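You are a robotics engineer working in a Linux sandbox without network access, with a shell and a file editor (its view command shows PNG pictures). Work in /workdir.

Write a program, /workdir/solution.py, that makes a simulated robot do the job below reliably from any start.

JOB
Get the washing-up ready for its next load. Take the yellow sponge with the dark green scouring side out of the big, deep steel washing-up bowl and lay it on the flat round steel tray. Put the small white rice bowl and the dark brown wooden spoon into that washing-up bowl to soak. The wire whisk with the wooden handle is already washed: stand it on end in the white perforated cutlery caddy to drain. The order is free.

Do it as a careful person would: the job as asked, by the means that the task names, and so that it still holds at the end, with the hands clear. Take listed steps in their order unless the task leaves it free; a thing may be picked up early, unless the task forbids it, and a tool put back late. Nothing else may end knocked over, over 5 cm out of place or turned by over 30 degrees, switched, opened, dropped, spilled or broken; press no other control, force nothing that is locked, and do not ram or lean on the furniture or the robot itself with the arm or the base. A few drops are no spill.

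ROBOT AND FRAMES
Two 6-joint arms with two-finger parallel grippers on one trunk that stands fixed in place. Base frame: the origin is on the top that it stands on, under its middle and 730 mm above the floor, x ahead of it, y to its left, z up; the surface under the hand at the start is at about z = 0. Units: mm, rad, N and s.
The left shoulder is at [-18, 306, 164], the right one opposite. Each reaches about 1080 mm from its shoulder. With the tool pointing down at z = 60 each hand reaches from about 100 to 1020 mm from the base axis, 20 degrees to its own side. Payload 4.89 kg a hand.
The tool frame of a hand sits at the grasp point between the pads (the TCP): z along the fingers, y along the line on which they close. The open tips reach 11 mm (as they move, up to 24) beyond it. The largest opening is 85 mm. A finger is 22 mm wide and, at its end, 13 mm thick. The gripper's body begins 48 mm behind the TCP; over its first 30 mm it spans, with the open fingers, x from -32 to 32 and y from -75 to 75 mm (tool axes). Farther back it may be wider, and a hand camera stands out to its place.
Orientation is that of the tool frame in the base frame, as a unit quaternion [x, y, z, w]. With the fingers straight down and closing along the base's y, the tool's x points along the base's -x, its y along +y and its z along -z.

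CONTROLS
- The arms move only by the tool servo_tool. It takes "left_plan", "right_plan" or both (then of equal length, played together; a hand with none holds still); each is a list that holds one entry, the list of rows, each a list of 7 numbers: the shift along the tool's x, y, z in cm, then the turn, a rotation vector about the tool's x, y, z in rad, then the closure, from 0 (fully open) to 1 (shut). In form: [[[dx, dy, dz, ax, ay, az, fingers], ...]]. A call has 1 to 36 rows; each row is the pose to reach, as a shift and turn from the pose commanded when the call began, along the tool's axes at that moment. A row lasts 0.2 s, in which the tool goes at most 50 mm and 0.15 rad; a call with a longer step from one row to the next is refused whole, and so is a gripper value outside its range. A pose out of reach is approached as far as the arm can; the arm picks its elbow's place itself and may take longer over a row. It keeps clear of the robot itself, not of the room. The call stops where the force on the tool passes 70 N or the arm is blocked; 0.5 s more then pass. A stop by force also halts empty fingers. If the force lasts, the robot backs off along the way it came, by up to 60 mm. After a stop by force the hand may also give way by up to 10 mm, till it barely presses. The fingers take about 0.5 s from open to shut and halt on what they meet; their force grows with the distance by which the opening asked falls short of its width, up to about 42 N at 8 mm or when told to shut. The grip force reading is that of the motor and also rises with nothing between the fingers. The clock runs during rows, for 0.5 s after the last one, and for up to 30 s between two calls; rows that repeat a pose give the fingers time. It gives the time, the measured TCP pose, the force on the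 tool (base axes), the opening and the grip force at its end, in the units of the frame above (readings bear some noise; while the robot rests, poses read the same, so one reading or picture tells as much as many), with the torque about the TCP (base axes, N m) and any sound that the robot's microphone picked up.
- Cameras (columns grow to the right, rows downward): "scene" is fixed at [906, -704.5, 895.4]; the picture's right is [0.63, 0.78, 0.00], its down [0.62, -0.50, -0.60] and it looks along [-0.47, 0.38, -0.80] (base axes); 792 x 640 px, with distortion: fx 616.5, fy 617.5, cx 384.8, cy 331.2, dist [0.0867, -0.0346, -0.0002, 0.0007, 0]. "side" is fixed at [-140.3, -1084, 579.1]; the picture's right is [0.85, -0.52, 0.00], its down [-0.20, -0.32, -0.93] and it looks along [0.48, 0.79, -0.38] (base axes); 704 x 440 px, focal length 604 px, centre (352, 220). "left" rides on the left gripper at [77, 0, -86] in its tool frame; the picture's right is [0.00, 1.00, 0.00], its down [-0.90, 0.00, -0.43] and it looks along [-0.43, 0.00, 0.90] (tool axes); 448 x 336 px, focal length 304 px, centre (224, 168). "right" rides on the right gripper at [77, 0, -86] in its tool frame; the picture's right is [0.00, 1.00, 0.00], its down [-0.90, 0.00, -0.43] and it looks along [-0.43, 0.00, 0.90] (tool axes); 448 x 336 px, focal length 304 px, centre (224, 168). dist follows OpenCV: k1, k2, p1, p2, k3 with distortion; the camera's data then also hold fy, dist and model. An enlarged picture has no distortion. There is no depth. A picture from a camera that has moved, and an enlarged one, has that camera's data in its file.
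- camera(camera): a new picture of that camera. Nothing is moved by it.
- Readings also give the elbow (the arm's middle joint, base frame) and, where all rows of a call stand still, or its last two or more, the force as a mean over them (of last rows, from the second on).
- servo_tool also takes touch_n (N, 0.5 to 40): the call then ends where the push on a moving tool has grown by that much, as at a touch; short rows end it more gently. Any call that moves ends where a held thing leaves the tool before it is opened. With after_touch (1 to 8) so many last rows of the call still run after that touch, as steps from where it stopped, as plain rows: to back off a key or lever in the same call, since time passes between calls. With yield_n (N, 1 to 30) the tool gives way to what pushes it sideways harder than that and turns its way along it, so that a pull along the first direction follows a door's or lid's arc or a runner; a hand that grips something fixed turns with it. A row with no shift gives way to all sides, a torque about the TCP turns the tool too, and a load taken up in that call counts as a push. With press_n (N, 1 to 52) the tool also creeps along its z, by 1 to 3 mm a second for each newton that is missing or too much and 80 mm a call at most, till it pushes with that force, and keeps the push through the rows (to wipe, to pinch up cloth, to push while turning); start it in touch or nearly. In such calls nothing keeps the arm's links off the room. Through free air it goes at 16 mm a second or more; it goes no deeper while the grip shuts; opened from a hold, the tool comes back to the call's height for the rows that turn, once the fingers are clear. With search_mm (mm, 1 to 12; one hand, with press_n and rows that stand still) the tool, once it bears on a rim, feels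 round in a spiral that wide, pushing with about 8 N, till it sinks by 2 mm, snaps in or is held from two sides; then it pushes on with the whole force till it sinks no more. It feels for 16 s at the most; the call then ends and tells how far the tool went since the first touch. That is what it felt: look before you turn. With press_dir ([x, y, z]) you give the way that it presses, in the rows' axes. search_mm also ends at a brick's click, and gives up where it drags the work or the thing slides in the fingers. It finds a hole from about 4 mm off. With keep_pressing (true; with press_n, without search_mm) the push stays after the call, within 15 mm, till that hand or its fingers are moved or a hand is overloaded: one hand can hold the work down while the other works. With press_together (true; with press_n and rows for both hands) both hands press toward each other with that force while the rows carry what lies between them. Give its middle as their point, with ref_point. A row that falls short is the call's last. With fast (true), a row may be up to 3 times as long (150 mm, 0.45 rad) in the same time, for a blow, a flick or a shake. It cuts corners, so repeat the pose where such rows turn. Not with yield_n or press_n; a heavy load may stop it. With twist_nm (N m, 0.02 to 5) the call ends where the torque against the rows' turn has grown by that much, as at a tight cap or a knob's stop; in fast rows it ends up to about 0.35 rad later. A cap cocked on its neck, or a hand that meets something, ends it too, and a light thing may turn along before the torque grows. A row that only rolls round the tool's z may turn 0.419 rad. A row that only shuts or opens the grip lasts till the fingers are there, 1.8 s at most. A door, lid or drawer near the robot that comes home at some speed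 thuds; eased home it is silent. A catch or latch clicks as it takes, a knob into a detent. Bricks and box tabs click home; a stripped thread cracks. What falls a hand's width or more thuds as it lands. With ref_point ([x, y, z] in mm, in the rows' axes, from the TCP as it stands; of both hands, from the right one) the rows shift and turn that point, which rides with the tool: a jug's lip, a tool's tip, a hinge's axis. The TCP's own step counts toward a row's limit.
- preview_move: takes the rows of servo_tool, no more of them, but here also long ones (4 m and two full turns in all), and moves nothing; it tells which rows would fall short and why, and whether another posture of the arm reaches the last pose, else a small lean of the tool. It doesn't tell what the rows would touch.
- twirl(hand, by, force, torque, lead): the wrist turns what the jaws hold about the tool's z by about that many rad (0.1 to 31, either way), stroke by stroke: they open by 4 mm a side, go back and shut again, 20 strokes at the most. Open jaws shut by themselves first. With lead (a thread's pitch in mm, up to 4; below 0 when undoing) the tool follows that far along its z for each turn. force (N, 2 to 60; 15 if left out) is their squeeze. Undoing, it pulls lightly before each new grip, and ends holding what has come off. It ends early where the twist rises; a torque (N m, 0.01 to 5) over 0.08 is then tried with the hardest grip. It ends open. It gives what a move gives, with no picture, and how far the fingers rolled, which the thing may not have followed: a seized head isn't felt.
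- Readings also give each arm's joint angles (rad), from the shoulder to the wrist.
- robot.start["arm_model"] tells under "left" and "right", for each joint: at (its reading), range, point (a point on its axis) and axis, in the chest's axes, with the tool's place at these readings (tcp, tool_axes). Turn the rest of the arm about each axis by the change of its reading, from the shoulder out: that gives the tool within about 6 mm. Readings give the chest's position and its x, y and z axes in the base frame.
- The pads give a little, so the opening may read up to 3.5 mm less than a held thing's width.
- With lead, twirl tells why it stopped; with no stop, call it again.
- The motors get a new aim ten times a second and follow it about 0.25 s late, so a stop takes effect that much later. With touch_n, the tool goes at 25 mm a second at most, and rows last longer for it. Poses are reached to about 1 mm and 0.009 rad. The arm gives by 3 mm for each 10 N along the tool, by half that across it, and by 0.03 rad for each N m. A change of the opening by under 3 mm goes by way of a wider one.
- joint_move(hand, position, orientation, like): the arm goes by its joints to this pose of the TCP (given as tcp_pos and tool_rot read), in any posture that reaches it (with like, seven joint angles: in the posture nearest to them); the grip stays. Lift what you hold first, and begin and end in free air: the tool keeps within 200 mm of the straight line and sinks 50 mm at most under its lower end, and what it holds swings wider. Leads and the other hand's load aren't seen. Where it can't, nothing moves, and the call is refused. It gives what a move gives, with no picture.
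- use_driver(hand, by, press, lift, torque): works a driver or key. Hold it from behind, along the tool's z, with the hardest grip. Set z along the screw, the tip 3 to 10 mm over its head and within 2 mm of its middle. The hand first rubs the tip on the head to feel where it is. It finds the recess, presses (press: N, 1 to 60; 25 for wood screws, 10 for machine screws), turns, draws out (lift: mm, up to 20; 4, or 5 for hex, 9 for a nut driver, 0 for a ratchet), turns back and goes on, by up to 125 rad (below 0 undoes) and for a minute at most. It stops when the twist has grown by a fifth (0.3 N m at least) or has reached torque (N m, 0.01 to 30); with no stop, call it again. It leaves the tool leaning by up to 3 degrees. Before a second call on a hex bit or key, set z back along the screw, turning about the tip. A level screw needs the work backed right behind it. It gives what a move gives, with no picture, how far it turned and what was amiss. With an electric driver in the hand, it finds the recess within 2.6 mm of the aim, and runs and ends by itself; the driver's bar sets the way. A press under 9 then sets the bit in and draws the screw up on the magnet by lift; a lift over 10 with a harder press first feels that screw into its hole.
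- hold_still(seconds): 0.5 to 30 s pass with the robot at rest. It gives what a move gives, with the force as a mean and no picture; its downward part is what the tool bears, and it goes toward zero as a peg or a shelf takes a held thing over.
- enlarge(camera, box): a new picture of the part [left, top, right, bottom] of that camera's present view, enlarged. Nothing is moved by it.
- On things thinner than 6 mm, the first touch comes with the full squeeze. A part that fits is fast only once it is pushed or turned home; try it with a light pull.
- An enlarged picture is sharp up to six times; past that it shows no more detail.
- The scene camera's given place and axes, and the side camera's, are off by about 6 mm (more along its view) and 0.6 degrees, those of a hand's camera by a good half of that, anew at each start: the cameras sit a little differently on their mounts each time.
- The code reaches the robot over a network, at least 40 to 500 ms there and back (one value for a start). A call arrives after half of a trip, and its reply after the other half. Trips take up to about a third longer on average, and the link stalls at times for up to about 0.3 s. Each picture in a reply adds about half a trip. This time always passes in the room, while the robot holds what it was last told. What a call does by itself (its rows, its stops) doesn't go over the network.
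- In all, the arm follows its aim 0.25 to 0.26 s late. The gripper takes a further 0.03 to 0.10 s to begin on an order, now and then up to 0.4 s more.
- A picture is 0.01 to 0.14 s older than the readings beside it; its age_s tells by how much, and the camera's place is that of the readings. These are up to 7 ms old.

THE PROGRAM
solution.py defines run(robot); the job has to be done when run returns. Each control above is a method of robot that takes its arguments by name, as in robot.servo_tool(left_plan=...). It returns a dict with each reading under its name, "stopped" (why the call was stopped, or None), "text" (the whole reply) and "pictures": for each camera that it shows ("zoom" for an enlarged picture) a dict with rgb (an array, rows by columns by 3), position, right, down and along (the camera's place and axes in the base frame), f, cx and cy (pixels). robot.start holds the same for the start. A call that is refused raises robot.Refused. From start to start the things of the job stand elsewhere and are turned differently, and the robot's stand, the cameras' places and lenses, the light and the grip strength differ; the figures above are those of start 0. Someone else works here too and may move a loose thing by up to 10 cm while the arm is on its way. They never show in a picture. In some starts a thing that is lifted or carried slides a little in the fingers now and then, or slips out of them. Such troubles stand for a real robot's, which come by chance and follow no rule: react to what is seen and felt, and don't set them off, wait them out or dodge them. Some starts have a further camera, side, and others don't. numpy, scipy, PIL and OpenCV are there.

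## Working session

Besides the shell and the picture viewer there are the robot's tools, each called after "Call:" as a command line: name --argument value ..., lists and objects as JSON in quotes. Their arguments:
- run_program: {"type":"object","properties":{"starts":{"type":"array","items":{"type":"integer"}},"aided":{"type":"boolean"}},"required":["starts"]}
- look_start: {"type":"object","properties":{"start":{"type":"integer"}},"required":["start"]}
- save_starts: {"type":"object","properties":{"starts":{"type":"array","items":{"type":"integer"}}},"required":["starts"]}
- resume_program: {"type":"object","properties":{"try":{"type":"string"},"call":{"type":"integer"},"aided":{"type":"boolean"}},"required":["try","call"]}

Start 0 reads:
time: 0.0
left_tcp_pos: [473.8, -28.4, 435.3]
left_tool_rot: [0.0, 1.0, 0.0, 0.0]
left_contact_force: [0.0, 0.0, 0.3]
left_moment: [-0.01, 0.01, -0.01]
left_finger_gap: 84.9
left_gripper_force: 0.1
left_joint angles: [0.604, 0.279, 0.0, 1.021, 1.3, 1.571, 0.604]
left_elbow: [152.8, 350.3, 571.1]
right_tcp_pos: [426.5, -579.7, 430.6]
right_tool_rot: [0.0, 1.0, -0.001, 0.0]
right_contact_force: [0.9, 0.3, 0.9]
right_moment: [-0.02, 0.0, 0.0]
right_finger_gap: 85.0
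right_gripper_force: 0.1
right_joint angles: [-0.752, -0.246, 0.0, 1.569, 1.325, 1.573, -0.752]
right_elbow: [-10.1, -342.3, 576.3]
chest position: [0.0, 0.0, 164.0]
chest axes: [[1.0, -0.0002, 0.0], [0.0002, 1.0, 0.0], [0.0, 0.0, 1.0]]
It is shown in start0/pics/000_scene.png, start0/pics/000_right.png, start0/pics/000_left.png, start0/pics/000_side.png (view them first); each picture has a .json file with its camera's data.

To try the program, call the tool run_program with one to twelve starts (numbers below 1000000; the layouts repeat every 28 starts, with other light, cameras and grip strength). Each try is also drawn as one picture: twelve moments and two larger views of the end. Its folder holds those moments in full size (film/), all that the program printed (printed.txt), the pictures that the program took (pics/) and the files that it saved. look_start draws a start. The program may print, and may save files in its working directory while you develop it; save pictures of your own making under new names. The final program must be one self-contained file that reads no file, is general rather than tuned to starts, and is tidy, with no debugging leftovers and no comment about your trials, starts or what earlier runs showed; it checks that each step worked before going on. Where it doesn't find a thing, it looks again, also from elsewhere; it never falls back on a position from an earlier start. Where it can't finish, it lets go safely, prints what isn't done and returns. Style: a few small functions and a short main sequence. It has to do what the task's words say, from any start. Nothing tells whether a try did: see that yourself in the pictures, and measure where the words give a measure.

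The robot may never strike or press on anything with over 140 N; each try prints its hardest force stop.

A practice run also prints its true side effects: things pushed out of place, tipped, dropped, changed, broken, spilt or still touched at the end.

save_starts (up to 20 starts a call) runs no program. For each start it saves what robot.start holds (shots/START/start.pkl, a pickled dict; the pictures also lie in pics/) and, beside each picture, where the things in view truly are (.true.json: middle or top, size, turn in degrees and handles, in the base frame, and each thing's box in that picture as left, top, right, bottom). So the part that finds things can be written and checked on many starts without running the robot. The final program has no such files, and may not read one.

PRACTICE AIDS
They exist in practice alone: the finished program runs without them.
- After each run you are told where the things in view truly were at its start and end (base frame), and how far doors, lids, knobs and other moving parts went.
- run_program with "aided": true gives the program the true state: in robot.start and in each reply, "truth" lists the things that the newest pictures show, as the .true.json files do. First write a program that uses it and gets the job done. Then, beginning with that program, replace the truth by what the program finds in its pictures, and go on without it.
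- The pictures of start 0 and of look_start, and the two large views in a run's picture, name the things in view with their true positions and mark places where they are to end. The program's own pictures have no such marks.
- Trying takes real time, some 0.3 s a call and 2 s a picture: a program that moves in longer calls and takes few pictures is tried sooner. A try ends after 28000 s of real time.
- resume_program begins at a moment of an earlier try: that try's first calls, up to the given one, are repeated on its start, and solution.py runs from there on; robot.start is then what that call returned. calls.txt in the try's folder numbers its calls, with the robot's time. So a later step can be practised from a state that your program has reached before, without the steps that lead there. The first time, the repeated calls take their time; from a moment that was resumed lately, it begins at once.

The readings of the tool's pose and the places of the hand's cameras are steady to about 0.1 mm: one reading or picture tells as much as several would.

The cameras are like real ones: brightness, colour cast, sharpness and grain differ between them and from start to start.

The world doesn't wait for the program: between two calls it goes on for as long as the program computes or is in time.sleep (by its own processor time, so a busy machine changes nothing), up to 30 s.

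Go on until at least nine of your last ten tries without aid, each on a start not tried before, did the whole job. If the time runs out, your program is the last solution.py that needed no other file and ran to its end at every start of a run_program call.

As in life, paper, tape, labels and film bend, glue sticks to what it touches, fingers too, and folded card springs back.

```bash
cd /workdir; ls -laR . | head -50; for f in start0/pics/*.json; do echo $f; cat $f; echo; done; nproc; free -g; python3 -c "import cv2, numpy, scipy, PIL; print(cv2.__version__, numpy.__version__, scipy.__version__, PIL.__version__)"; pip list 2>/dev/null
```

```text
.:
total 16
drwxr-xr-x  4 agent agent 4096 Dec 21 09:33 .
drwxr-xr-x 22 root  root  4096 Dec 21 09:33 ..
drwxr-xr-x  2 agent agent 4096 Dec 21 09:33 pics
drwxr-xr-x  3 agent agent 4096 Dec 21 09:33 start0

./pics:
total 8
drwxr-xr-x 2 agent agent 4096 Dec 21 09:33 .
drwxr-xr-x 4 agent agent 4096 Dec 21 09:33 ..

./start0:
total 12
drwxr-xr-x 3 agent agent 4096 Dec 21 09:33 .
drwxr-xr-x 4 agent agent 4096 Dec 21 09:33 ..
drwxr-xr-x 2 agent agent 4096 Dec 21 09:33 pics

./start0/pics:
total 1540
drwxr-xr-x 2 agent agent   4096 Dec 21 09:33 .
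drwxr-xr-x 3 agent agent   4096 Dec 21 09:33 ..
-rw-r--r-- 1 agent agent    194 Jan  1  1970 000_left.json
-rw-r--r-- 1 agent agent 196049 Jan  1  1970 000_left.png
-rw-r--r-- 1 agent agent    195 Jan  1  1970 000_right.json
-rw-r--r-- 1 agent agent 213193 Jan  1  1970 000_right.png
-rw-r--r-- 1 agent agent    274 Jan  1  1970 000_scene.json
-rw-r--r-- 1 agent agent 689245 Jan  1  1970 000_scene.png
-rw-r--r-- 1 agent agent    197 Jan  1  1970 000_side.json
-rw-r--r-- 1 agent agent 445077 Jan  1  1970 000_side.png
start0/pics/000_left.json
{"position": [396.7, -28.2, 521.2], "right": [-0.0001, 1.0, -0.0016], "down": [0.9025, 0.0007, 0.4307], "along": [0.4307, -0.0014, -0.9025], "f": 303.5, "cx": 224.0, "cy": 168.0, "age_s": 0.131}
start0/pics/000_right.json
{"position": [349.9, -581.4, 517.0], "right": [-0.0009, 1.0, -0.0031], "down": [0.9025, 0.0021, 0.4308], "along": [0.4308, -0.0023, -0.9025], "f": 303.5, "cx": 224.0, "cy": 168.0, "age_s": 0.139}
start0/pics/000_scene.json
{"position": [906.0, -704.5, 895.4], "right": [0.6282, 0.7781, 0.0], "down": [0.6214, -0.5017, -0.6018], "along": [-0.4683, 0.3781, -0.7986], "f": 616.5, "cx": 384.8, "cy": 331.2, "fy": 617.5, "dist": [0.0867, -0.0346, -0.0002, 0.0007, 0], "model": "radial", "age_s": 0.104}
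start0/pics/000_side.json
{"position": [-140.3, -1084.0, 579.1], "right": [0.8542, -0.5199, 0.0], "down": [-0.1971, -0.3238, -0.9254], "along": [0.4811, 0.7905, -0.379], "f": 604.4, "cx": 352.0, "cy": 220.0, "age_s": 0.137}
2
               total        used        free      shared  buff/cache   available
Mem:               3           0           3           0           0           3
Swap:              0           0           0
4.12.0 2.3.5 1.16.1 12.3.0
```

View /workdir/start0/pics/000_scene.png

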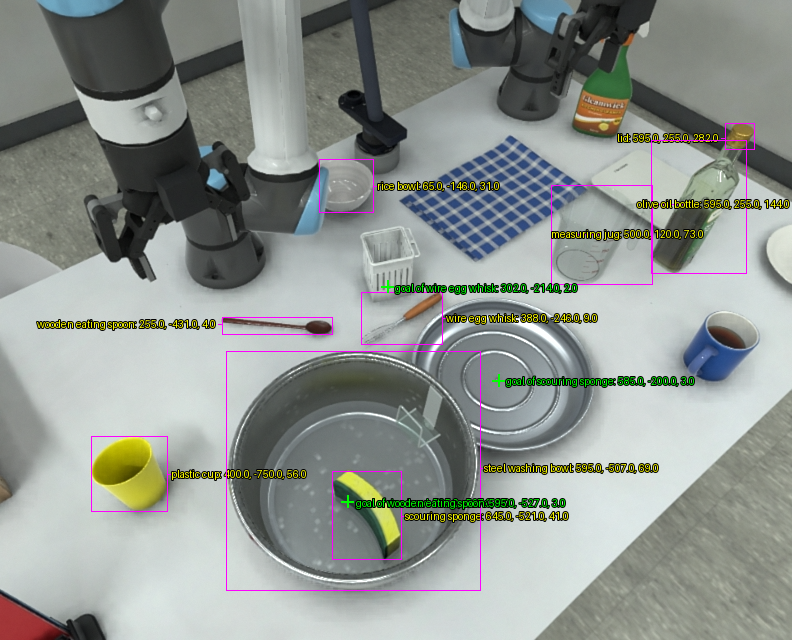

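View /workdir/start0/pics/000_right.png

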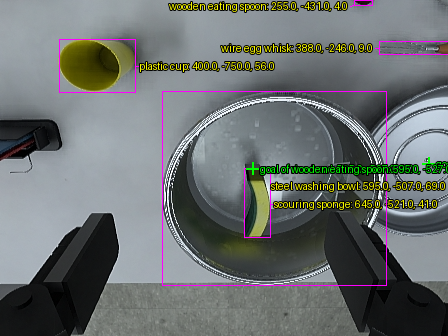

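View /workdir/start0/pics/000_left.png

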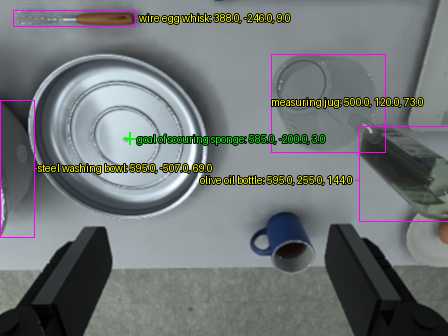

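View /workdir/start0/pics/000_side.png

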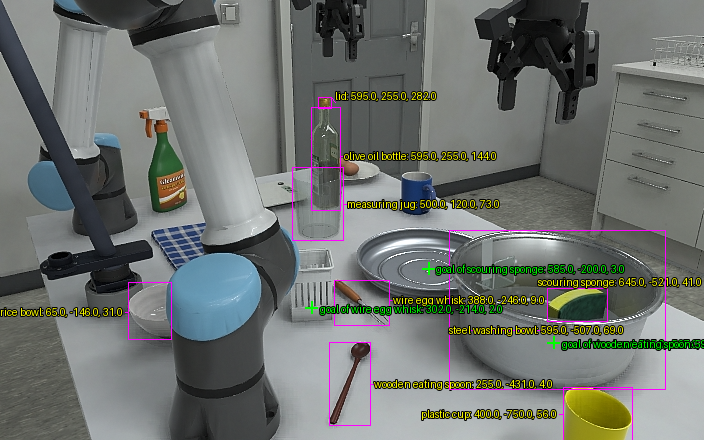

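Call:
save_starts --starts '[0,1,2,3,4,5,6,7,8,9,10,11,12,13]'

```text
shots/0: start.pkl, pics/000_scene.true.json, pics/000_right.true.json, pics/000_left.true.json, pics/000_side.true.json
shots/1: start.pkl, pics/000_scene.true.json, pics/000_right.true.json, pics/000_left.true.json, pics/000_side.true.json
shots/2: start.pkl, pics/000_scene.true.json, pics/000_right.true.json, pics/000_left.true.json, pics/000_side.true.json
shots/3: start.pkl, pics/000_scene.true.json, pics/000_right.true.json, pics/000_left.true.json, pics/000_side.true.json
shots/4: start.pkl, pics/000_scene.true.json, pics/000_right.true.json, pics/000_left.true.json, pics/000_side.true.json
shots/5: start.pkl, pics/000_scene.true.json, pics/000_right.true.json, pics/000_left.true.json, pics/000_side.true.json
shots/6: start.pkl, pics/000_scene.true.json, pics/000_right.true.json, pics/000_left.true.json, pics/000_side.true.json
shots/7: start.pkl, pics/000_scene.true.json, pics/000_right.true.json, pics/000_left.true.json, pics/000_side.true.json
shots/8: start.pkl, pics/000_scene.true.json, pics/000_right.true.json, pics/000_left.true.json, pics/000_side.true.json
shots/9: start.pkl, pics/000_scene.true.json, pics/000_right.true.json, pics/000_left.true.json, pics/000_side.true.json
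shots/10: start.pkl, pics/000_scene.true.json, pics/000_right.true.json, pics/000_left.true.json, pics/000_side.true.json
shots/11: start.pkl, pics/000_scene.true.json, pics/000_right.true.json, pics/000_left.true.json, pics/000_side.true.json
shots/12: start.pkl, pics/000_scene.true.json, pics/000_right.true.json, pics/000_left.true.json, pics/000_side.true.json
shots/13: start.pkl, pics/000_scene.true.json, pics/000_right.true.json, pics/000_left.true.json, pics/000_side.true.json
```

```bash
cd /workdir; ls -R shots/0 shots/1; cat shots/0/pics/000_scene.true.json; echo; python3 -c "
import pickle
s=pickle.load(open('shots/0/start.pkl','rb'))
for k,v in s.items():
    if k=='pictures':
        for c,p in v.items(): print(c,{a:(b.shape if a=='rgb' else b) for a,b in p.items()})
    else: print(k,':',v)
"
```

```text
shots/0:
pics
start.pkl

shots/0/pics:
000_left.json
000_left.png
000_left.true.json
000_right.json
000_right.png
000_right.true.json
000_scene.json
000_scene.png
000_scene.true.json
000_side.json
000_side.png
000_side.true.json

shots/1:
pics
start.pkl

shots/1/pics:
000_left.json
000_left.png
000_left.true.json
000_right.json
000_right.png
000_right.true.json
000_scene.json
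000_scene.png
000_scene.true.json
000_side.json
000_side.png
000_side.true.json
{"time_s": 0.0, "things": [{"name": "scouring sponge", "centre": [645.0, -521.0, 41.0], "corners": [[702.0, -541.0, 48.0], [703.0, -516.0, 20.0], [587.0, -516.0, 61.0], [587.0, -541.0, 33.0]], "top_z": 77.0, "box": [332, 471, 401, 559]}, {"name": "round steel tray", "top": [585.0, -200.0, 3.0], "size": [170.0, 170.0], "yaw": -90.0}, {"name": "rice bowl", "centre": [65.0, -146.0, 31.0], "size": [136.0, 133.0, 61.0], "yaw": -167.0, "tilt": 0, "foot_top_z": [0.0, 61.0], "box": [319, 159, 373, 212]}, {"name": "steel washing bowl", "top": [595.0, -527.0, 3.0], "size": [170.0, 170.0], "yaw": -90.0}, {"name": "wooden eating spoon", "centre": [255.0, -431.0, 4.0], "size": [200.0, 29.0, 7.0], "yaw": 45.0, "tilt": 0, "foot_top_z": [0.0, 7.0], "box": [222, 317, 332, 334]}, {"name": "wire egg whisk", "centre": [388.0, -246.0, 9.0], "size": [178.0, 21.0, 18.0], "yaw": -90.0, "tilt": 0, "foot_top_z": [0.0, 18.0], "box": [361, 292, 442, 344]}, {"name": "cutlery caddy", "top": [302.0, -214.0, 2.0], "size": [64.0, 64.0], "yaw": 67.0}, {"name": "lid", "centre": [595.0, 255.0, 282.0], "size": [33.0, 33.0, 20.0], "yaw": 90.0, "tilt": 0, "foot_top_z": [272.0, 292.0], "box": [725, 123, 754, 149]}, {"name": "measuring jug", "centre": [500.0, 120.0, 73.0], "size": [173.0, 120.0, 145.0], "yaw": 60.0, "tilt": 0, "foot_top_z": [0.0, 145.0], "handles": [[540.0, 190.0, 80.0]], "box": [551, 185, 652, 284]}, {"name": "plastic cup", "centre": [400.0, -750.0, 56.0], "size": [79.0, 63.0, 112.0], "yaw": -90.0, "tilt": 0, "foot_top_z": [0.0, 112.0], "box": [91, 436, 167, 511]}, {"name": "steel washing bowl", "centre": [595.0, -507.0, 69.0], "size": [334.0, 333.0, 139.0], "yaw": -90.0, "tilt": 0, "foot_top_z": [0.0, 139.0], "box":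 [226, 351, 480, 590]}, {"name": "olive oil bottle", "centre": [595.0, 255.0, 144.0], "size": [62.0, 62.0, 288.0], "yaw": 90.0, "tilt": 0, "foot_top_z": [0.0, 288.0], "box": [651, 140, 746, 273]}]}
stopped : None
text : time: 0.0
left_tcp_pos: [473.8, -28.4, 435.3]
left_tool_rot: [0.0, 1.0, 0.0, 0.0]
left_contact_force: [0.0, 0.0, 0.3]
left_moment: [-0.01, 0.01, -0.01]
left_finger_gap: 84.9
left_gripper_force: 0.1
left_joint angles: [0.604, 0.279, 0.0, 1.021, 1.3, 1.571, 0.604]
left_elbow: [152.8, 350.3, 571.1]
right_tcp_pos: [426.5, -579.7, 430.6]
right_tool_rot: [0.0, 1.0, -0.001, 0.0]
right_contact_force: [0.9, 0.3, 0.9]
right_moment: [-0.02, 0.0, 0.0]
right_finger_gap: 85.0
right_gripper_force: 0.1
right_joint angles: [-0.752, -0.246, 0.0, 1.569, 1.325, 1.573, -0.752]
right_elbow: [-10.1, -342.3, 576.3]
chest position: [0.0, 0.0, 164.0]
chest axes: [[1.0, -0.0002, 0.0], [0.0002, 1.0, 0.0], [0.0, 0.0, 1.0]]
time : 0.0
left_tcp_pos : [473.8, -28.4, 435.3]
left_tool_rot : [0.0, 1.0, 0.0, 0.0]
left_contact_force : [0.0, 0.0, 0.3]
left_moment : [-0.01, 0.01, -0.01]
left_finger_gap : 84.9
left_gripper_force : 0.1
left_joint angles : [0.604, 0.279, 0.0, 1.021, 1.3, 1.571, 0.604]
left_elbow : [152.8, 350.3, 571.1]
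right_tcp_pos : [426.5, -579.7, 430.6]
right_tool_rot : [0.0, 1.0, -0.001, 0.0]
right_contact_force : [0.9, 0.3, 0.9]
right_moment : [-0.02, 0.0, 0.0]
right_finger_gap : 85.0
right_gripper_force : 0.1
right_joint angles : [-0.752, -0.246, 0.0, 1.569, 1.325, 1.573, -0.752]
right_elbow : [-10.1, -342.3, 576.3]
chest position : [0.0, 0.0, 164.0]
chest axes : [[1.0, -0.0002, 0.0], [0.0002, 1.0, 0.0], [0.0, 0.0, 1.0]]
scene {'position': array([ 906. , -704.5,  895.4]), 'right': array([0.6282, 0.7781, 0.    ]), 'down': array([ 0.6214, -0.5017, -0.6018]), 'along': array([-0.4683,  0.3781, -0.7986]), 'f': 616.5, 'cx': 384.8, 'cy': 331.2, 'fy': 617.5, 'dist': array([ 0.0867, -0.0346, -0.0002,  0.0007,  0.    ]), 'model': 'radial', 'age_s': 0.104, 'rgb': (640, 792, 3)}
right {'position': array([ 349.9, -581.4,  517. ]), 'right': array([-9.0e-04,  1.0e+00, -3.1e-03]), 'down': array([0.9025, 0.0021, 0.4308]), 'along': array([ 0.4308, -0.0023, -0.9025]), 'f': 303.5, 'cx': 224.0, 'cy': 168.0, 'age_s': 0.139, 'rgb': (336, 448, 3)}
left {'position': array([396.7, -28.2, 521.2]), 'right': array([-1.0e-04,  1.0e+00, -1.6e-03]), 'down': array([9.025e-01, 7.000e-04, 4.307e-01]), 'along': array([ 0.4307, -0.0014, -0.9025]), 'f': 303.5, 'cx': 224.0, 'cy': 168.0, 'age_s': 0.131, 'rgb': (336, 448, 3)}
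side {'position': array([ -140.3, -1084. ,   579.1]), 'right': array([ 0.8542, -0.5199,  0.    ]), 'down': array([-0.1971, -0.3238, -0.9254]), 'along': array([ 0.4811,  0.7905, -0.379 ]), 'f': 604.4, 'cx': 352.0, 'cy': 220.0, 'age_s': 0.137, 'rgb': (440, 704, 3)}
arm_model : {'left': {'at': [0.60388, 0.27995, 0.0, 1.02049, 1.30079, 1.57097, 0.60353], 'range': [[-2.96706, 2.96706], [-1.65806, 1.95477], [0.0, 0.0], [0.03491, 2.86234], [-1.15192, 4.76475], [-2.96706, 2.96706], [-3.05433, 3.05433]], 'point': [[60.0, 420.0, 0.0], [-18.4, 306.4, 0.0], [-18.4, 306.4, 0.0], [152.7, 347.6, 408.5], [463.6, 133.1, 513.2], [391.5, 28.5, 513.2], [473.9, -28.3, 413.2]], 'axis': [[0.0, 0.0, -1.0], [0.5678, 0.8232, 0.0], [0.0, 0.0, 0.0], [0.5678, 0.8232, 0.0], [-0.5678, -0.8232, 0.0], [0.8232, -0.5678, 0.0004], [-0.0004, 0.0002, 1.0]], 'slides': [False, False, False, False, False, False, False], 'tcp': [473.9, -28.3, 271.2], 'tool_axes': [[-1.0, 0.0004, -0.0004], [0.0004, 1.0, -0.0002], [0.0004, -0.0002, -1.0]]}, 'right': {'at': [-0.75136, -0.24592, 0.0, 1.56853, 1.32418, 1.57167, -0.75206], 'range': [[-2.96706, 2.96706], [-1.65806, 1.95477], [0.0, 0.0], [0.03491, 2.86234], [-1.15192, 4.76475], [-2.96706, 2.96706], [-3.05433, 3.05433]], 'point': [[60.0, -420.0, 0.0], [154.2, -319.2, 0.0], [154.2, -319.2, 0.0], [-10.9, -344.2, 412.2], [266.8, -603.6, 508.6], [353.5, -510.8, 508.6], [426.6, -579.3, 408.8]], 'axis': [[0.0, 0.0, 1.0], [0.6827, 0.7307, 0.0], [0.0, 0.0, 0.0], [0.6827, 0.7307, 0.0], [-0.6827, -0.7307, 0.0], [-0.7307, 0.6826, -0.0016], [0.0005, -0.0018, -1.0]], 'slides': [False, False, False, False, False, False, False], 'tcp': [426.7, -579.5, 266.7], 'tool_axes': [[-1.0, -0.0006, -0.0005], [-0.0006, 1.0, -0.0018], [0.0005, -0.0018, -1.0]]}}
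```

Call:
save_starts --starts '[14,15,16,17,18,19,20,21,22,23,24,25,26,27]'

```text
shots/14: start.pkl, pics/000_scene.true.json, pics/000_right.true.json, pics/000_left.true.json, pics/000_side.true.json
shots/15: start.pkl, pics/000_scene.true.json, pics/000_right.true.json, pics/000_left.true.json, pics/000_side.true.json
shots/16: start.pkl, pics/000_scene.true.json, pics/000_right.true.json, pics/000_left.true.json, pics/000_side.true.json
shots/17: start.pkl, pics/000_scene.true.json, pics/000_right.true.json, pics/000_left.true.json, pics/000_side.true.json
shots/18: start.pkl, pics/000_scene.true.json, pics/000_right.true.json, pics/000_left.true.json, pics/000_side.true.json
shots/19: start.pkl, pics/000_scene.true.json, pics/000_right.true.json, pics/000_left.true.json, pics/000_side.true.json
shots/20: start.pkl, pics/000_scene.true.json, pics/000_right.true.json, pics/000_left.true.json, pics/000_side.true.json
shots/21: start.pkl, pics/000_scene.true.json, pics/000_right.true.json, pics/000_left.true.json, pics/000_side.true.json
shots/22: start.pkl, pics/000_scene.true.json, pics/000_right.true.json, pics/000_left.true.json, pics/000_side.true.json
shots/23: start.pkl, pics/000_scene.true.json, pics/000_right.true.json, pics/000_left.true.json, pics/000_side.true.json
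shots/24: start.pkl, pics/000_scene.true.json, pics/000_right.true.json, pics/000_left.true.json, pics/000_side.true.json
shots/25: start.pkl, pics/000_scene.true.json, pics/000_right.true.json, pics/000_left.true.json, pics/000_side.true.json
shots/26: start.pkl, pics/000_scene.true.json, pics/000_right.true.json, pics/000_left.true.json, pics/000_side.true.json
shots/27: start.pkl, pics/000_scene.true.json, pics/000_right.true.json, pics/000_left.true.json, pics/000_side.true.json
```

```bash
cd /workdir; cat > summ.py <<'E'
import json,glob,pickle,sys,os
for s in range(28):
    d={}
    cams=[]
    for f in sorted(glob.glob(f'shots/{s}/pics/*.true.json')):
        cams.append(f.split('_')[1].split('.')[0])
        for t in json.load(open(f))['things']:
            d[t['name']+('_top' if 'top' in t else '')]=t
    st=pickle.load(open(f'shots/{s}/start.pkl','rb'))
    print('==',s,cams,st['left_tcp_pos'],st['right_tcp_pos'],st['chest position'],st['chest axes'][0], st['pictures']['scene']['position'], st['pictures']['scene']['rgb'].shape)
    for k,t in sorted(d.items()):
        print('   ',k,t.get('centre',t.get('top')),t.get('size'),t.get('yaw'),t.get('tilt'),t.get('corners',''),t.get('top_z',''))
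E
python3 summ.py | head -230
```

```text
== 0 ['left', 'right', 'scene', 'side'] [473.8, -28.4, 435.3] [426.5, -579.7, 430.6] [0.0, 0.0, 164.0] [1.0, -0.0002, 0.0] [ 906.  -704.5  895.4] (640, 792, 3)
    cutlery caddy_top [302.0, -214.0, 2.0] [64.0, 64.0] 67.0 None  
    lid [595.0, 255.0, 282.0] [33.0, 33.0, 20.0] 90.0 0  
    measuring jug [500.0, 120.0, 73.0] [173.0, 120.0, 145.0] 60.0 0  
    olive oil bottle [595.0, 255.0, 144.0] [62.0, 62.0, 288.0] 90.0 0  
    plastic cup [400.0, -750.0, 56.0] [79.0, 63.0, 112.0] -90.0 0  
    rice bowl [65.0, -146.0, 31.0] [136.0, 133.0, 61.0] -167.0 0  
    round steel tray_top [585.0, -200.0, 3.0] [170.0, 170.0] -90.0 None  
    scouring sponge [645.0, -521.0, 41.0] None None None [[702.0, -541.0, 48.0], [703.0, -516.0, 20.0], [587.0, -516.0, 61.0], [587.0, -541.0, 33.0]] 77.0
    steel washing bowl [595.0, -507.0, 69.0] [334.0, 333.0, 139.0] -90.0 0  
    steel washing bowl_top [595.0, -527.0, 3.0] [170.0, 170.0] -90.0 None  
    wire egg whisk [388.0, -246.0, 9.0] [178.0, 21.0, 18.0] -90.0 0  
    wooden eating spoon [255.0, -431.0, 4.0] [200.0, 29.0, 7.0] 45.0 0  
== 1 ['left', 'right', 'scene', 'side'] [471.8, -51.3, 432.5] [466.7, -572.7, 444.9] [-0.0, 0.0, 164.0] [1.0, -0.0002, 0.0] [1113.2  -31.2 1237.5] (640, 792, 3)
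    chopping board [525.0, -893.0, 160.0] [303.0, 187.0, 4.0] 0.0 91  
    cutlery caddy [328.0, -456.0, 54.0] [92.0, 82.0, 107.0] 68.0 0  
    cutlery caddy_top [326.0, -461.0, 2.0] [64.0, 64.0] 69.0 None  
    lid [595.0, 355.0, 282.0] [33.0, 33.0, 20.0] 90.0 0  
    plastic cup [400.0, -650.0, 56.0] [79.0, 63.0, 112.0] -90.0 0  
    rice bowl [130.0, -232.0, 31.0] [136.0, 133.0, 61.0] -177.0 0  
    round steel tray [585.0, -100.0, 20.0] [298.0, 298.0, 41.0] -90.0 0  
    round steel tray_top [585.0, -100.0, 3.0] [170.0, 170.0] -90.0 None  
    scouring sponge [645.0, -421.0, 41.0] None None None [[702.0, -441.0, 48.0], [703.0, -416.0, 20.0], [587.0, -416.0, 61.0], [587.0, -441.0, 33.0]] 77.0
    steel washing bowl [595.0, -407.0, 69.0] [334.0, 333.0, 139.0] -90.0 0  
    steel washing bowl_top [595.0, -427.0, 3.0] [170.0, 170.0] -90.0 None  
    wire egg whisk [380.0, -129.0, 9.0] [178.0, 21.0, 18.0] 90.0 0  
    wooden eating spoon [253.0, -43.0, 4.0] [200.0, 29.0, 7.0] -132.0 0  
== 2 ['left', 'right', 'scene', 'side'] [474.6, -19.2, 422.3] [458.8, -479.1, 352.4] [0.2, -0.0, 164.1] [1.0, -0.0002, 0.0] [1198.5   45.  1150.3] (640, 792, 3)
    cutlery caddy [366.0, -334.0, 54.0] [92.0, 82.0, 107.0] 76.0 0  
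    cutlery caddy_top [365.0, -339.0, 2.0] [64.0, 64.0] 77.0 None  
    measuring jug [500.0, 220.0, 73.0] [173.0, 120.0, 145.0] 60.0 0  
    plastic cup [400.0, -650.0, 56.0] [79.0, 63.0, 112.0] -90.0 0  
    rice bowl [100.0, -242.0, 31.0] [136.0, 133.0, 61.0] -72.0 0  
    round steel tray [585.0, -100.0, 20.0] [298.0, 298.0, 41.0] -90.0 0  
    round steel tray_top [585.0, -100.0, 3.0] [170.0, 170.0] -90.0 None  
    scouring sponge [645.0, -421.0, 41.0] None None None [[702.0, -441.0, 48.0], [703.0, -416.0, 20.0], [587.0, -416.0, 61.0], [587.0, -441.0, 33.0]] 77.0
    steel washing bowl [595.0, -407.0, 69.0] [334.0, 333.0, 139.0] -90.0 0  
    steel washing bowl_top [595.0, -427.0, 3.0] [170.0, 170.0] -90.0 None  
    wire egg whisk [366.0, -67.0, 9.0] [178.0, 21.0, 18.0] 95.0 0  
    wooden eating spoon [300.0, -130.0, 4.0] [200.0, 29.0, 7.0] -90.0 0  
== 3 ['left', 'right', 'scene', 'side'] [381.3, -73.4, 412.0] [413.0, -602.2, 371.5] [0.0, 0.1, 163.9] [1.0, 0.0, 0.0] [1176.   -44.8 1194.3] (640, 792, 3)
    chopping board [475.0, -943.0, 160.0] [303.0, 187.0, 4.0] 0.0 91  
    cutlery caddy [301.0, -469.0, 54.0] [92.0, 82.0, 107.0] 134.0 0  
    cutlery caddy_top [304.0, -473.0, 2.0] [64.0, 64.0] 135.0 None  
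    lid [545.0, 305.0, 282.0] [33.0, 33.0, 20.0] 90.0 0  
    measuring jug [450.0, 170.0, 73.0] [173.0, 120.0, 145.0] 60.0 0  
    plastic cup [350.0, -700.0, 56.0] [79.0, 63.0, 112.0] -90.0 0  
    rice bowl [52.0, -181.0, 31.0] [136.0, 133.0, 61.0] -123.0 0  
    round steel tray_top [672.0, -106.0, 3.0] [170.0, 170.0] 87.0 None  
    scouring sponge [595.0, -471.0, 41.0] None None None [[653.0, -490.0, 48.0], [653.0, -466.0, 20.0], [537.0, -466.0, 61.0], [537.0, -491.0, 33.0]] 77.0
    steel washing bowl [545.0, -457.0, 69.0] [334.0, 333.0, 139.0] -90.0 0  
    steel washing bowl_top [545.0, -477.0, 3.0] [170.0, 170.0] -90.0 None  
    wire egg whisk [420.0, -79.0, 9.0] [178.0, 21.0, 18.0] 76.0 0  
    wooden eating spoon [242.0, -255.0, 4.0] [200.0, 29.0, 7.0] 121.0 0  
== 4 ['left', 'right', 'scene', 'side'] [474.3, -17.9, 427.8] [436.1, -474.6, 440.5] [-0.0, 0.2, 163.9] [1.0, -0.0002, 0.0] [ 879.6  608.2 1062.1] (640, 792, 3)
    cutlery caddy [291.0, -434.0, 54.0] [92.0, 82.0, 107.0] 122.0 0  
    cutlery caddy_top [294.0, -438.0, 2.0] [64.0, 64.0] 123.0 None  
    lid [595.0, 305.0, 282.0] [33.0, 33.0, 20.0] 90.0 0  
    measuring jug [500.0, 170.0, 73.0] [173.0, 120.0, 145.0] 60.0 0  
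    plastic cup [400.0, -700.0, 56.0] [79.0, 63.0, 112.0] -90.0 0  
    rice bowl [76.0, -248.0, 31.0] [136.0, 133.0, 61.0] 82.0 0  
    round steel tray [605.0, -99.0, 20.0] [298.0, 298.0, 41.0] -1.0 0  
    round steel tray_top [605.0, -99.0, 3.0] [170.0, 170.0] -1.0 None  
    scouring sponge [645.0, -471.0, 41.0] None None None [[702.0, -491.0, 48.0], [703.0, -466.0, 20.0], [587.0, -466.0, 61.0], [587.0, -491.0, 33.0]] 77.0
    steel washing bowl [595.0, -457.0, 69.0] [334.0, 333.0, 139.0] -90.0 0  
    steel washing bowl_top [595.0, -477.0, 3.0] [170.0, 170.0] -90.0 None  
    wire egg whisk [358.0, -190.0, 9.0] [178.0, 21.0, 18.0] -82.0 0  
    wooden eating spoon [199.0, -315.0, 4.0] [200.0, 29.0, 7.0] 92.0 0  
== 5 ['left', 'right', 'scene', 'side'] [468.9, -72.2, 419.6] [366.1, -478.5, 445.4] [-0.0, -0.3, 164.1] [1.0, -0.0002, 0.0] [1122.2 -241.7  747.2] (640, 792, 3)
    cutlery caddy [286.0, -355.0, 54.0] [92.0, 82.0, 107.0] 180.0 0  
    cutlery caddy_top [291.0, -355.0, 2.0] [64.0, 64.0] -179.0 None  
    plastic cup [400.0, -650.0, 56.0] [79.0, 63.0, 112.0] -90.0 0  
    rice bowl [40.0, -192.0, 31.0] [136.0, 133.0, 61.0] 89.0 0  
    round steel tray [585.0, -100.0, 20.0] [298.0, 298.0, 41.0] -90.0 0  
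    round steel tray_top [585.0, -100.0, 3.0] [170.0, 170.0] -90.0 None  
    scouring sponge [645.0, -421.0, 41.0] None None None [[702.0, -441.0, 48.0], [703.0, -416.0, 20.0], [587.0, -416.0, 61.0], [587.0, -441.0, 33.0]] 77.0
    steel washing bowl_top [595.0, -427.0, 3.0] [170.0, 170.0] -90.0 None  
    wire egg whisk [404.0, -67.0, 9.0] [178.0, 21.0, 18.0] 88.0 0  
    wooden eating spoon [244.0, -141.0, 4.0] [200.0, 29.0, 7.0] 112.0 0  
== 6 ['left', 'right', 'scene', 'side'] [471.6, -52.3, 416.8] [420.5, -576.1, 427.0] [-0.1, -0.0, 163.9] [1.0, -0.0002, 0.0] [1409.  -190.5  959.9] (640, 792, 3)
    cutlery caddy [253.0, -519.0, 54.0] [92.0, 82.0, 107.0] -10.0 0  
    cutlery caddy_top [248.0, -518.0, 2.0] [64.0, 64.0] -9.0 None  
    lid [595.0, 255.0, 282.0] [33.0, 33.0, 20.0] 90.0 0  
    measuring jug [500.0, 120.0, 73.0] [173.0, 120.0, 145.0] 60.0 0  
    olive oil bottle [595.0, 255.0, 144.0] [62.0, 62.0, 288.0] 90.0 0  
    plastic cup [400.0, -750.0, 56.0] [79.0, 63.0, 112.0] -90.0 0  
    rice bowl [132.0, -210.0, 31.0] [136.0, 133.0, 61.0] 57.0 0  
    round steel tray [585.0, -200.0, 20.0] [298.0, 298.0, 41.0] -90.0 0  
    round steel tray_top [585.0, -200.0, 3.0] [170.0, 170.0] -90.0 None  
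    scouring sponge [645.0, -521.0, 41.0] None None None [[702.0, -541.0, 48.0], [703.0, -516.0, 20.0], [587.0, -516.0, 61.0], [587.0, -541.0, 33.0]] 77.0
    steel washing bowl [595.0, -507.0, 69.0] [334.0, 333.0, 139.0] -90.0 0  
    steel washing bowl_top [595.0, -527.0, 3.0] [170.0, 170.0] -90.0 None  
    wire egg whisk [388.0, -246.0, 9.0] [178.0, 21.0, 18.0] -90.0 0  
    wooden eating spoon [300.0, -230.0, 4.0] [200.0, 29.0, 7.0] -90.0 0  
== 7 ['left', 'right', 'scene', 'side'] [561.0, -10.1, 371.4] [549.7, -581.1, 382.4] [-0.2, -0.3, 164.1] [1.0, -0.0002, 0.0] [1067.1 -106.   778.1] (640, 792, 3)
    chopping board [525.0, -893.0, 160.0] [303.0, 187.0, 4.0] 0.0 91  
    cutlery caddy_top [256.0, -389.0, 2.0] [64.0, 64.0] 45.0 None  
    measuring jug [500.0, 220.0, 73.0] [173.0, 120.0, 145.0] 60.0 0  
    mug [780.0, 182.0, 48.0] [116.0, 78.0, 95.0] -90.0 0  
    olive oil bottle [595.0, 355.0, 144.0] [62.0, 62.0, 288.0] 90.0 0  
    plastic cup [400.0, -650.0, 56.0] [79.0, 63.0, 112.0] -90.0 0  
    rice bowl [19.0, -241.0, 31.0] [136.0, 133.0, 61.0] 88.0 0  
    round steel tray [585.0, -100.0, 20.0] [298.0, 298.0, 41.0] -90.0 0  
    round steel tray_top [585.0, -100.0, 3.0] [170.0, 170.0] -90.0 None  
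    scouring sponge [645.0, -421.0, 41.0] None None None [[702.0, -441.0, 48.0], [703.0, -416.0, 20.0], [587.0, -416.0, 61.0], [587.0, -441.0, 33.0]] 77.0
    steel washing bowl [595.0, -407.0, 69.0] [334.0, 333.0, 139.0] -90.0 0  
    steel washing bowl_top [595.0, -427.0, 3.0] [170.0, 170.0] -90.0 None  
    wire egg whisk [163.0, -89.0, 9.0] [178.0, 21.0, 18.0] -90.0 0  
    wooden eating spoon [322.0, -226.0, 4.0] [200.0, 29.0, 7.0] 148.0 0  
== 8 ['left', 'right', 'scene', 'side'] [474.3, 18.3, 449.8] [483.1, -444.9, 375.2] [0.0, -0.1, 163.9] [1.0, 0.0, 0.0] [1108.8  120.7  697.2] (640, 792, 3)
    cutlery caddy [341.0, -241.0, 54.0] [92.0, 82.0, 107.0] -112.0 0  
    cutlery caddy_top [343.0, -236.0, 2.0] [64.0, 64.0] -111.0 None  
    lid [595.0, 355.0, 282.0] [33.0, 33.0, 20.0] 90.0 0  
    measuring jug [500.0, 220.0, 73.0] [173.0, 120.0, 145.0] 60.0 0  
    plastic cup [400.0, -650.0, 56.0] [79.0, 63.0, 112.0] -90.0 0  
    rice bowl [130.0, -239.0, 31.0] [136.0, 133.0, 61.0] 119.0 0  
    round steel tray_top [712.0, -62.0, 3.0] [170.0, 170.0] 84.0 None  
    scouring sponge [645.0, -421.0, 41.0] None None None [[703.0, -440.0, 48.0], [703.0, -416.0, 20.0], [587.0, -416.0, 61.0], [587.0, -441.0, 33.0]] 77.0
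    steel washing bowl [595.0, -407.0, 69.0] [334.0, 333.0, 139.0] -90.0 0  
    steel washing bowl_top [595.0, -427.0, 3.0] [170.0, 170.0] -90.0 None  
    wire egg whisk [476.0, -42.0, 9.0] [178.0, 21.0, 18.0] -117.0 0  
    wooden eating spoon [349.0, -57.0, 4.0] [200.0, 29.0, 7.0] -89.0 0  
== 9 ['left', 'right', 'scene', 'side'] [474.6, -10.1, 423.8] [341.7, -445.4, 439.7] [-0.1, 0.1, 163.9] [1.0, -0.0002, 0.0] [1055.4   62.5  790.1] (640, 792, 3)
    cutlery caddy [287.0, -344.0, 54.0] [92.0, 82.0, 107.0] 104.0 0  
    cutlery caddy_top [288.0, -349.0, 2.0] [64.0, 64.0] 105.0 None  
    lid [595.0, 355.0, 282.0] [33.0, 33.0, 20.0] 90.0 0  
    measuring jug [500.0, 220.0, 73.0] [173.0, 120.0, 145.0] 60.0 0  
    plastic cup [400.0, -650.0, 56.0] [79.0, 63.0, 112.0] -90.0 0  
    rice bowl [144.0, -167.0, 31.0] [136.0, 133.0, 61.0] -39.0 0  
    round steel tray [585.0, -100.0, 20.0] [298.0, 298.0, 41.0] -90.0 0  
    round steel tray_top [585.0, -100.0, 3.0] [170.0, 170.0] -90.0 None  
    scouring sponge [645.0, -421.0, 41.0] None None None [[702.0, -441.0, 48.0], [703.0, -416.0, 20.0], [587.0, -416.0, 61.0], [587.0, -441.0, 33.0]] 77.0
    steel washing bowl_top [595.0, -427.0, 3.0] [170.0, 170.0] -90.0 None  
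    wire egg whisk [289.0, 24.0, 9.0] [178.0, 21.0, 18.0] 179.0 0  
    wooden eating spoon [300.0, -130.0, 4.0] [200.0, 29.0, 7.0] -90.0 0  
== 10 ['left', 'right', 'scene', 'side'] [468.7, -77.0, 429.3] [466.0, -654.6, 418.6] [0.1, 0.0, 164.0] [1.0, 0.0, 0.0] [869.8  78.2 853.8] (640, 792, 3)
    chopping board [525.0, -893.0, 160.0] [303.0, 187.0, 4.0] 0.0 91  
    cutlery caddy [306.0, -471.0, 54.0] [92.0, 82.0, 107.0] 110.0 0  
    cutlery caddy_top [308.0, -476.0, 2.0] [64.0, 64.0] 111.0 None  
    plastic cup [400.0, -650.0, 56.0] [79.0, 63.0, 112.0] -90.0 0  
    rice bowl [227.0, -324.0, 31.0] [136.0, 133.0, 61.0] -178.0 0  
    round steel tray [585.0, -100.0, 20.0] [298.0, 298.0, 41.0] -90.0 0  
    round steel tray_top [585.0, -100.0, 3.0] [170.0, 170.0] -90.0 None  
    scouring sponge [645.0, -421.0, 41.0] None None None [[703.0, -440.0, 48.0], [703.0, -416.0, 20.0], [587.0, -416.0, 61.0], [587.0, -441.0, 33.0]] 77.0
    steel washing bowl_top [595.0, -427.0, 3.0] [170.0, 170.0] -90.0 None  
    wire egg whisk [395.0, -368.0, 9.0] [178.0, 21.0, 18.0] -85.0 0  
    wooden eating spoon [300.0, -130.0, 4.0] [200.0, 29.0, 7.0] -90.0 0  
== 11 ['left', 'right', 'scene', 'side'] [383.5, -61.7, 378.6] [438.7, -599.9, 448.5] [-0.2, 0.0, 164.0] [1.0, 0.0, 0.0] [1004.7 -136.   816. ] (640, 792, 3)
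    cutlery caddy_top [299.0, -445.0, 2.0] [64.0, 64.0] 11.0 None  
    lid [545.0, 305.0, 282.0] [33.0, 33.0, 20.0] 90.0 0  
    measuring jug [450.0, 170.0, 73.0] [173.0, 120.0, 145.0] 60.0 0  
    plastic cup [350.0, -700.0, 56.0] [79.0, 63.0, 112.0] -90.0 0  
    rice bowl [72.0, -158.0, 31.0] [136.0, 133.0, 61.0] -113.0 0  
    round steel tray [535.0, -150.0, 20.0] [298.0, 298.0, 41.0] -90.0 0  
    round steel tray_top [535.0, -150.0, 3.0] [170.0, 170.0] -90.0 None  
    scouring sponge [595.0, -471.0, 41.0] None None None [[653.0, -490.0, 48.0], [653.0, -466.0, 20.0], [537.0, -466.0, 61.0], [537.0, -491.0, 33.0]] 77.0
    steel washing bowl [545.0, -457.0, 69.0] [334.0, 333.0, 139.0] -90.0 0  
    steel washing bowl_top [545.0, -477.0, 3.0] [170.0, 170.0] -90.0 None  
    wire egg whisk [298.0, -187.0, 9.0] [178.0, 21.0, 18.0] -91.0 0  
    wooden eating spoon [250.0, -180.0, 4.0] [200.0, 29.0, 7.0] -90.0 0  
== 12 ['left', 'right', 'scene', 'side'] [557.8, -58.1, 374.0] [406.7, -386.4, 412.3] [0.0, 0.0, 163.9] [1.0, 0.0, 0.0] [   92.1 -1330.3   977. ] (640, 792, 3)
    cutlery caddy [330.0, -294.0, 54.0] [92.0, 82.0, 107.0] 177.0 0  
    cutlery caddy_top [335.0, -294.0, 2.0] [64.0, 64.0] 178.0 None  
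    lid [595.0, 355.0, 282.0] [33.0, 33.0, 20.0] 90.0 0  
    measuring jug [500.0, 220.0, 73.0] [173.0, 120.0, 145.0] 60.0 0  
    plastic cup [400.0, -650.0, 56.0] [79.0, 63.0, 112.0] -90.0 0  
    rice bowl [-24.0, -172.0, 31.0] [136.0, 133.0, 61.0] 45.0 0  
    round steel tray [585.0, -100.0, 20.0] [298.0, 298.0, 41.0] -90.0 0  
    round steel tray_top [585.0, -100.0, 3.0] [170.0, 170.0] -90.0 None  
    scouring sponge [645.0, -421.0, 41.0] None None None [[703.0, -440.0, 48.0], [703.0, -416.0, 20.0], [587.0, -416.0, 61.0], [587.0, -441.0, 33.0]] 77.0
    steel washing bowl [595.0, -407.0, 69.0] [334.0, 333.0, 139.0] -90.0 0  
    steel washing bowl_top [595.0, -427.0, 3.0] [170.0, 170.0] -90.0 None  
    wire egg whisk [403.0, -67.0, 9.0] [178.0, 21.0, 18.0] -85.0 0  
    wooden eating spoon [300.0, -130.0, 4.0] [200.0, 29.0, 7.0] -90.0 0  
== 13 ['left', 'right', 'scene', 'side'] [473.4, -37.6, 416.5] [443.9, -487.3, 439.5] [-0.1, 0.0, 164.0] [1.0, -0.0002, 0.0] [1031.3  540.8 1001.4] (640, 792, 3)
    cutlery caddy [287.0, -488.0, 54.0] [92.0, 82.0, 107.0] 86.0 0  
    cutlery caddy_top [287.0, -493.0, 2.0] [64.0, 64.0] 87.0 None  
    lid [595.0, 355.0, 282.0] [33.0, 33.0, 20.0] 90.0 0  
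    measuring jug [500.0, 220.0, 73.0] [173.0, 120.0, 145.0] 60.0 0  
    plastic cup [400.0, -650.0, 56.0] [79.0, 63.0, 112.0] -90.0 0  
    rice bowl [159.0, -172.0, 31.0] [136.0, 133.0, 61.0] 96.0 0  
    round steel tray [585.0, -100.0, 20.0] [298.0, 298.0, 41.0] -90.0 0  
    round steel tray_top [585.0, -100.0, 3.0] [170.0, 170.0] -90.0 None  
    scouring sponge [645.0, -421.0, 41.0] None None None [[702.0, -441.0, 48.0], [703.0, -416.0, 20.0], [587.0, -416.0, 61.0], [587.0, -441.0, 33.0]] 77.0
    steel washing bowl [595.0, -407.0, 69.0] [334.0, 333.0, 139.0] -90.0 0  
    steel washing bowl_top [595.0, -427.0, 3.0] [170.0, 170.0] -90.0 None  
    wire egg whisk [353.0, -60.0, 9.0] [178.0, 21.0, 18.0] 47.0 0  
    wooden eating spoon [140.0, -290.0, 4.0] [200.0, 29.0, 7.0] -179.0 0  
== 14 ['left', 'right', 'scene', 'side'] [472.9, -41.2, 412.9] [407.8, -473.2, 424.1] [0.0, -0.1, 164.2] [1.0, 0.0, 0.0] [791.9 364.2 735.9] (640, 792, 3)
    cutlery caddy [274.0, -568.0, 54.0] [92.0, 82.0, 107.0] 28.0 0  
    measuring jug [500.0, 120.0, 73.0] [173.0, 120.0, 145.0] 60.0 0  
    olive oil bottle [595.0, 255.0, 144.0] [62.0, 62.0, 288.0] 90.0 0  
    rice bowl [98.0, -183.0, 31.0] [136.0, 133.0, 61.0] 18.0 0  
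    round steel tray_top [685.0, -160.0, 3.0] [170.0, 170.0] 5.0 None  
    scouring sponge [645.0, -521.0, 41.0] None None None [[703.0, -540.0, 48.0], [703.0, -516.0, 20.0], [587.0, -516.0, 61.0], [587.0, -541.0, 33.0]] 77.0
    steel washing bowl [595.0, -507.0, 69.0] [334.0, 333.0, 139.0] -90.0 0  
    steel washing bowl_top [595.0, -527.0, 3.0] [170.0, 170.0] -90.0 None  
    wire egg whisk [388.0, -246.0, 9.0] [178.0, 21.0, 18.0] -90.0 0  
    wooden eating spoon [308.0, -341.0, 4.0] [200.0, 29.0, 7.0] 96.0 0  
== 15 ['left', 'right', 'scene', 'side'] [472.1, -48.9, 429.1] [419.9, -628.1, 406.2] [0.1, -0.0, 164.1] [1.0, 0.0, 0.0] [1066.8  353.5 1025.6] (640, 792, 3)
    chopping board [525.0, -943.0, 160.0] [303.0, 187.0, 4.0] 0.0 91  
    cutlery caddy_top [318.0, -353.0, 2.0] [64.0, 64.0] -91.0 None  
    lid [595.0, 305.0, 282.0] [33.0, 33.0, 20.0] 90.0 0  
    measuring jug [500.0, 170.0, 73.0] [173.0, 120.0, 145.0] 60.0 0  
    plastic cup [400.0, -700.0, 56.0] [79.0, 63.0, 112.0] -90.0 0  
    rice bowl [159.0, -141.0, 31.0] [136.0, 133.0, 61.0] -121.0 0  
    round steel tray [585.0, -150.0, 20.0] [298.0, 298.0, 41.0] -90.0 0  
    round steel tray_top [585.0, -150.0, 3.0] [170.0, 170.0] -90.0 None  
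    scouring sponge [645.0, -471.0, 41.0] None None None [[703.0, -490.0, 48.0], [703.0, -466.0, 20.0], [587.0, -466.0, 61.0], [587.0, -491.0, 33.0]] 77.0
    steel washing bowl [595.0, -457.0, 69.0] [334.0, 333.0, 139.0] -90.0 0  
    steel washing bowl_top [595.0, -477.0, 3.0] [170.0, 170.0] -90.0 None  
    wire egg whisk [388.0, -196.0, 9.0] [178.0, 21.0, 18.0] -90.0 0  
    wooden eating spoon [313.0, -163.0, 4.0] [200.0, 29.0, 7.0] 77.0 0  
== 16 ['left', 'right', 'scene', 'side'] [474.8, 5.9, 411.5] [299.5, -368.1, 374.5] [-0.1, 0.0, 163.9] [1.0, 0.0, 0.0] [ 888.9 -214.8 1000.9] (640, 792, 3)
    cutlery caddy [239.0, -276.0, 54.0] [92.0, 82.0, 107.0] 21.0 0  
    cutlery caddy_top [234.0, -278.0, 2.0] [64.0, 64.0] 22.0 None  
    lid [595.0, 355.0, 282.0] [33.0, 33.0, 20.0] 90.0 0  
    measuring jug [500.0, 220.0, 73.0] [173.0, 120.0, 145.0] 60.0 0  
    plastic cup [400.0, -650.0, 56.0] [79.0, 63.0, 112.0] -90.0 0  
    rice bowl [198.0, -47.0, 31.0] [136.0, 133.0, 61.0] -40.0 0  
    round steel tray [585.0, -100.0, 20.0] [298.0, 298.0, 41.0] -90.0 0  
    round steel tray_top [585.0, -100.0, 3.0] [170.0, 170.0] -90.0 None  
    scouring sponge [645.0, -421.0, 41.0] None None None [[703.0, -440.0, 48.0], [703.0, -416.0, 20.0], [587.0, -416.0, 61.0], [587.0, -441.0, 33.0]] 77.0
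    steel washing bowl [595.0, -407.0, 69.0] [334.0, 333.0, 139.0] -90.0 0  
    steel washing bowl_top [595.0, -427.0, 3.0] [170.0, 170.0] -90.0 None  
    wire egg whisk [388.0, -146.0, 9.0] [178.0, 21.0, 18.0] -90.0 0  
    wooden eating spoon [335.0, -107.0, 4.0] [200.0, 29.0, 7.0] -98.0 0  
== 17 ['left', 'right', 'scene', 'side'] [470.9, -60.3, 404.9] [258.0, -398.8, 443.1] [-0.1, 0.0, 164.0] [1.0, 0.0, 0.0] [1018.1  225.   692.6] (640, 792, 3)
    cutlery caddy [246.0, -364.0, 54.0] [92.0, 82.0, 107.0] -112.0 0  
    cutlery caddy_top [248.0, -359.0, 2.0] [64.0, 64.0] -111.0 None  
```

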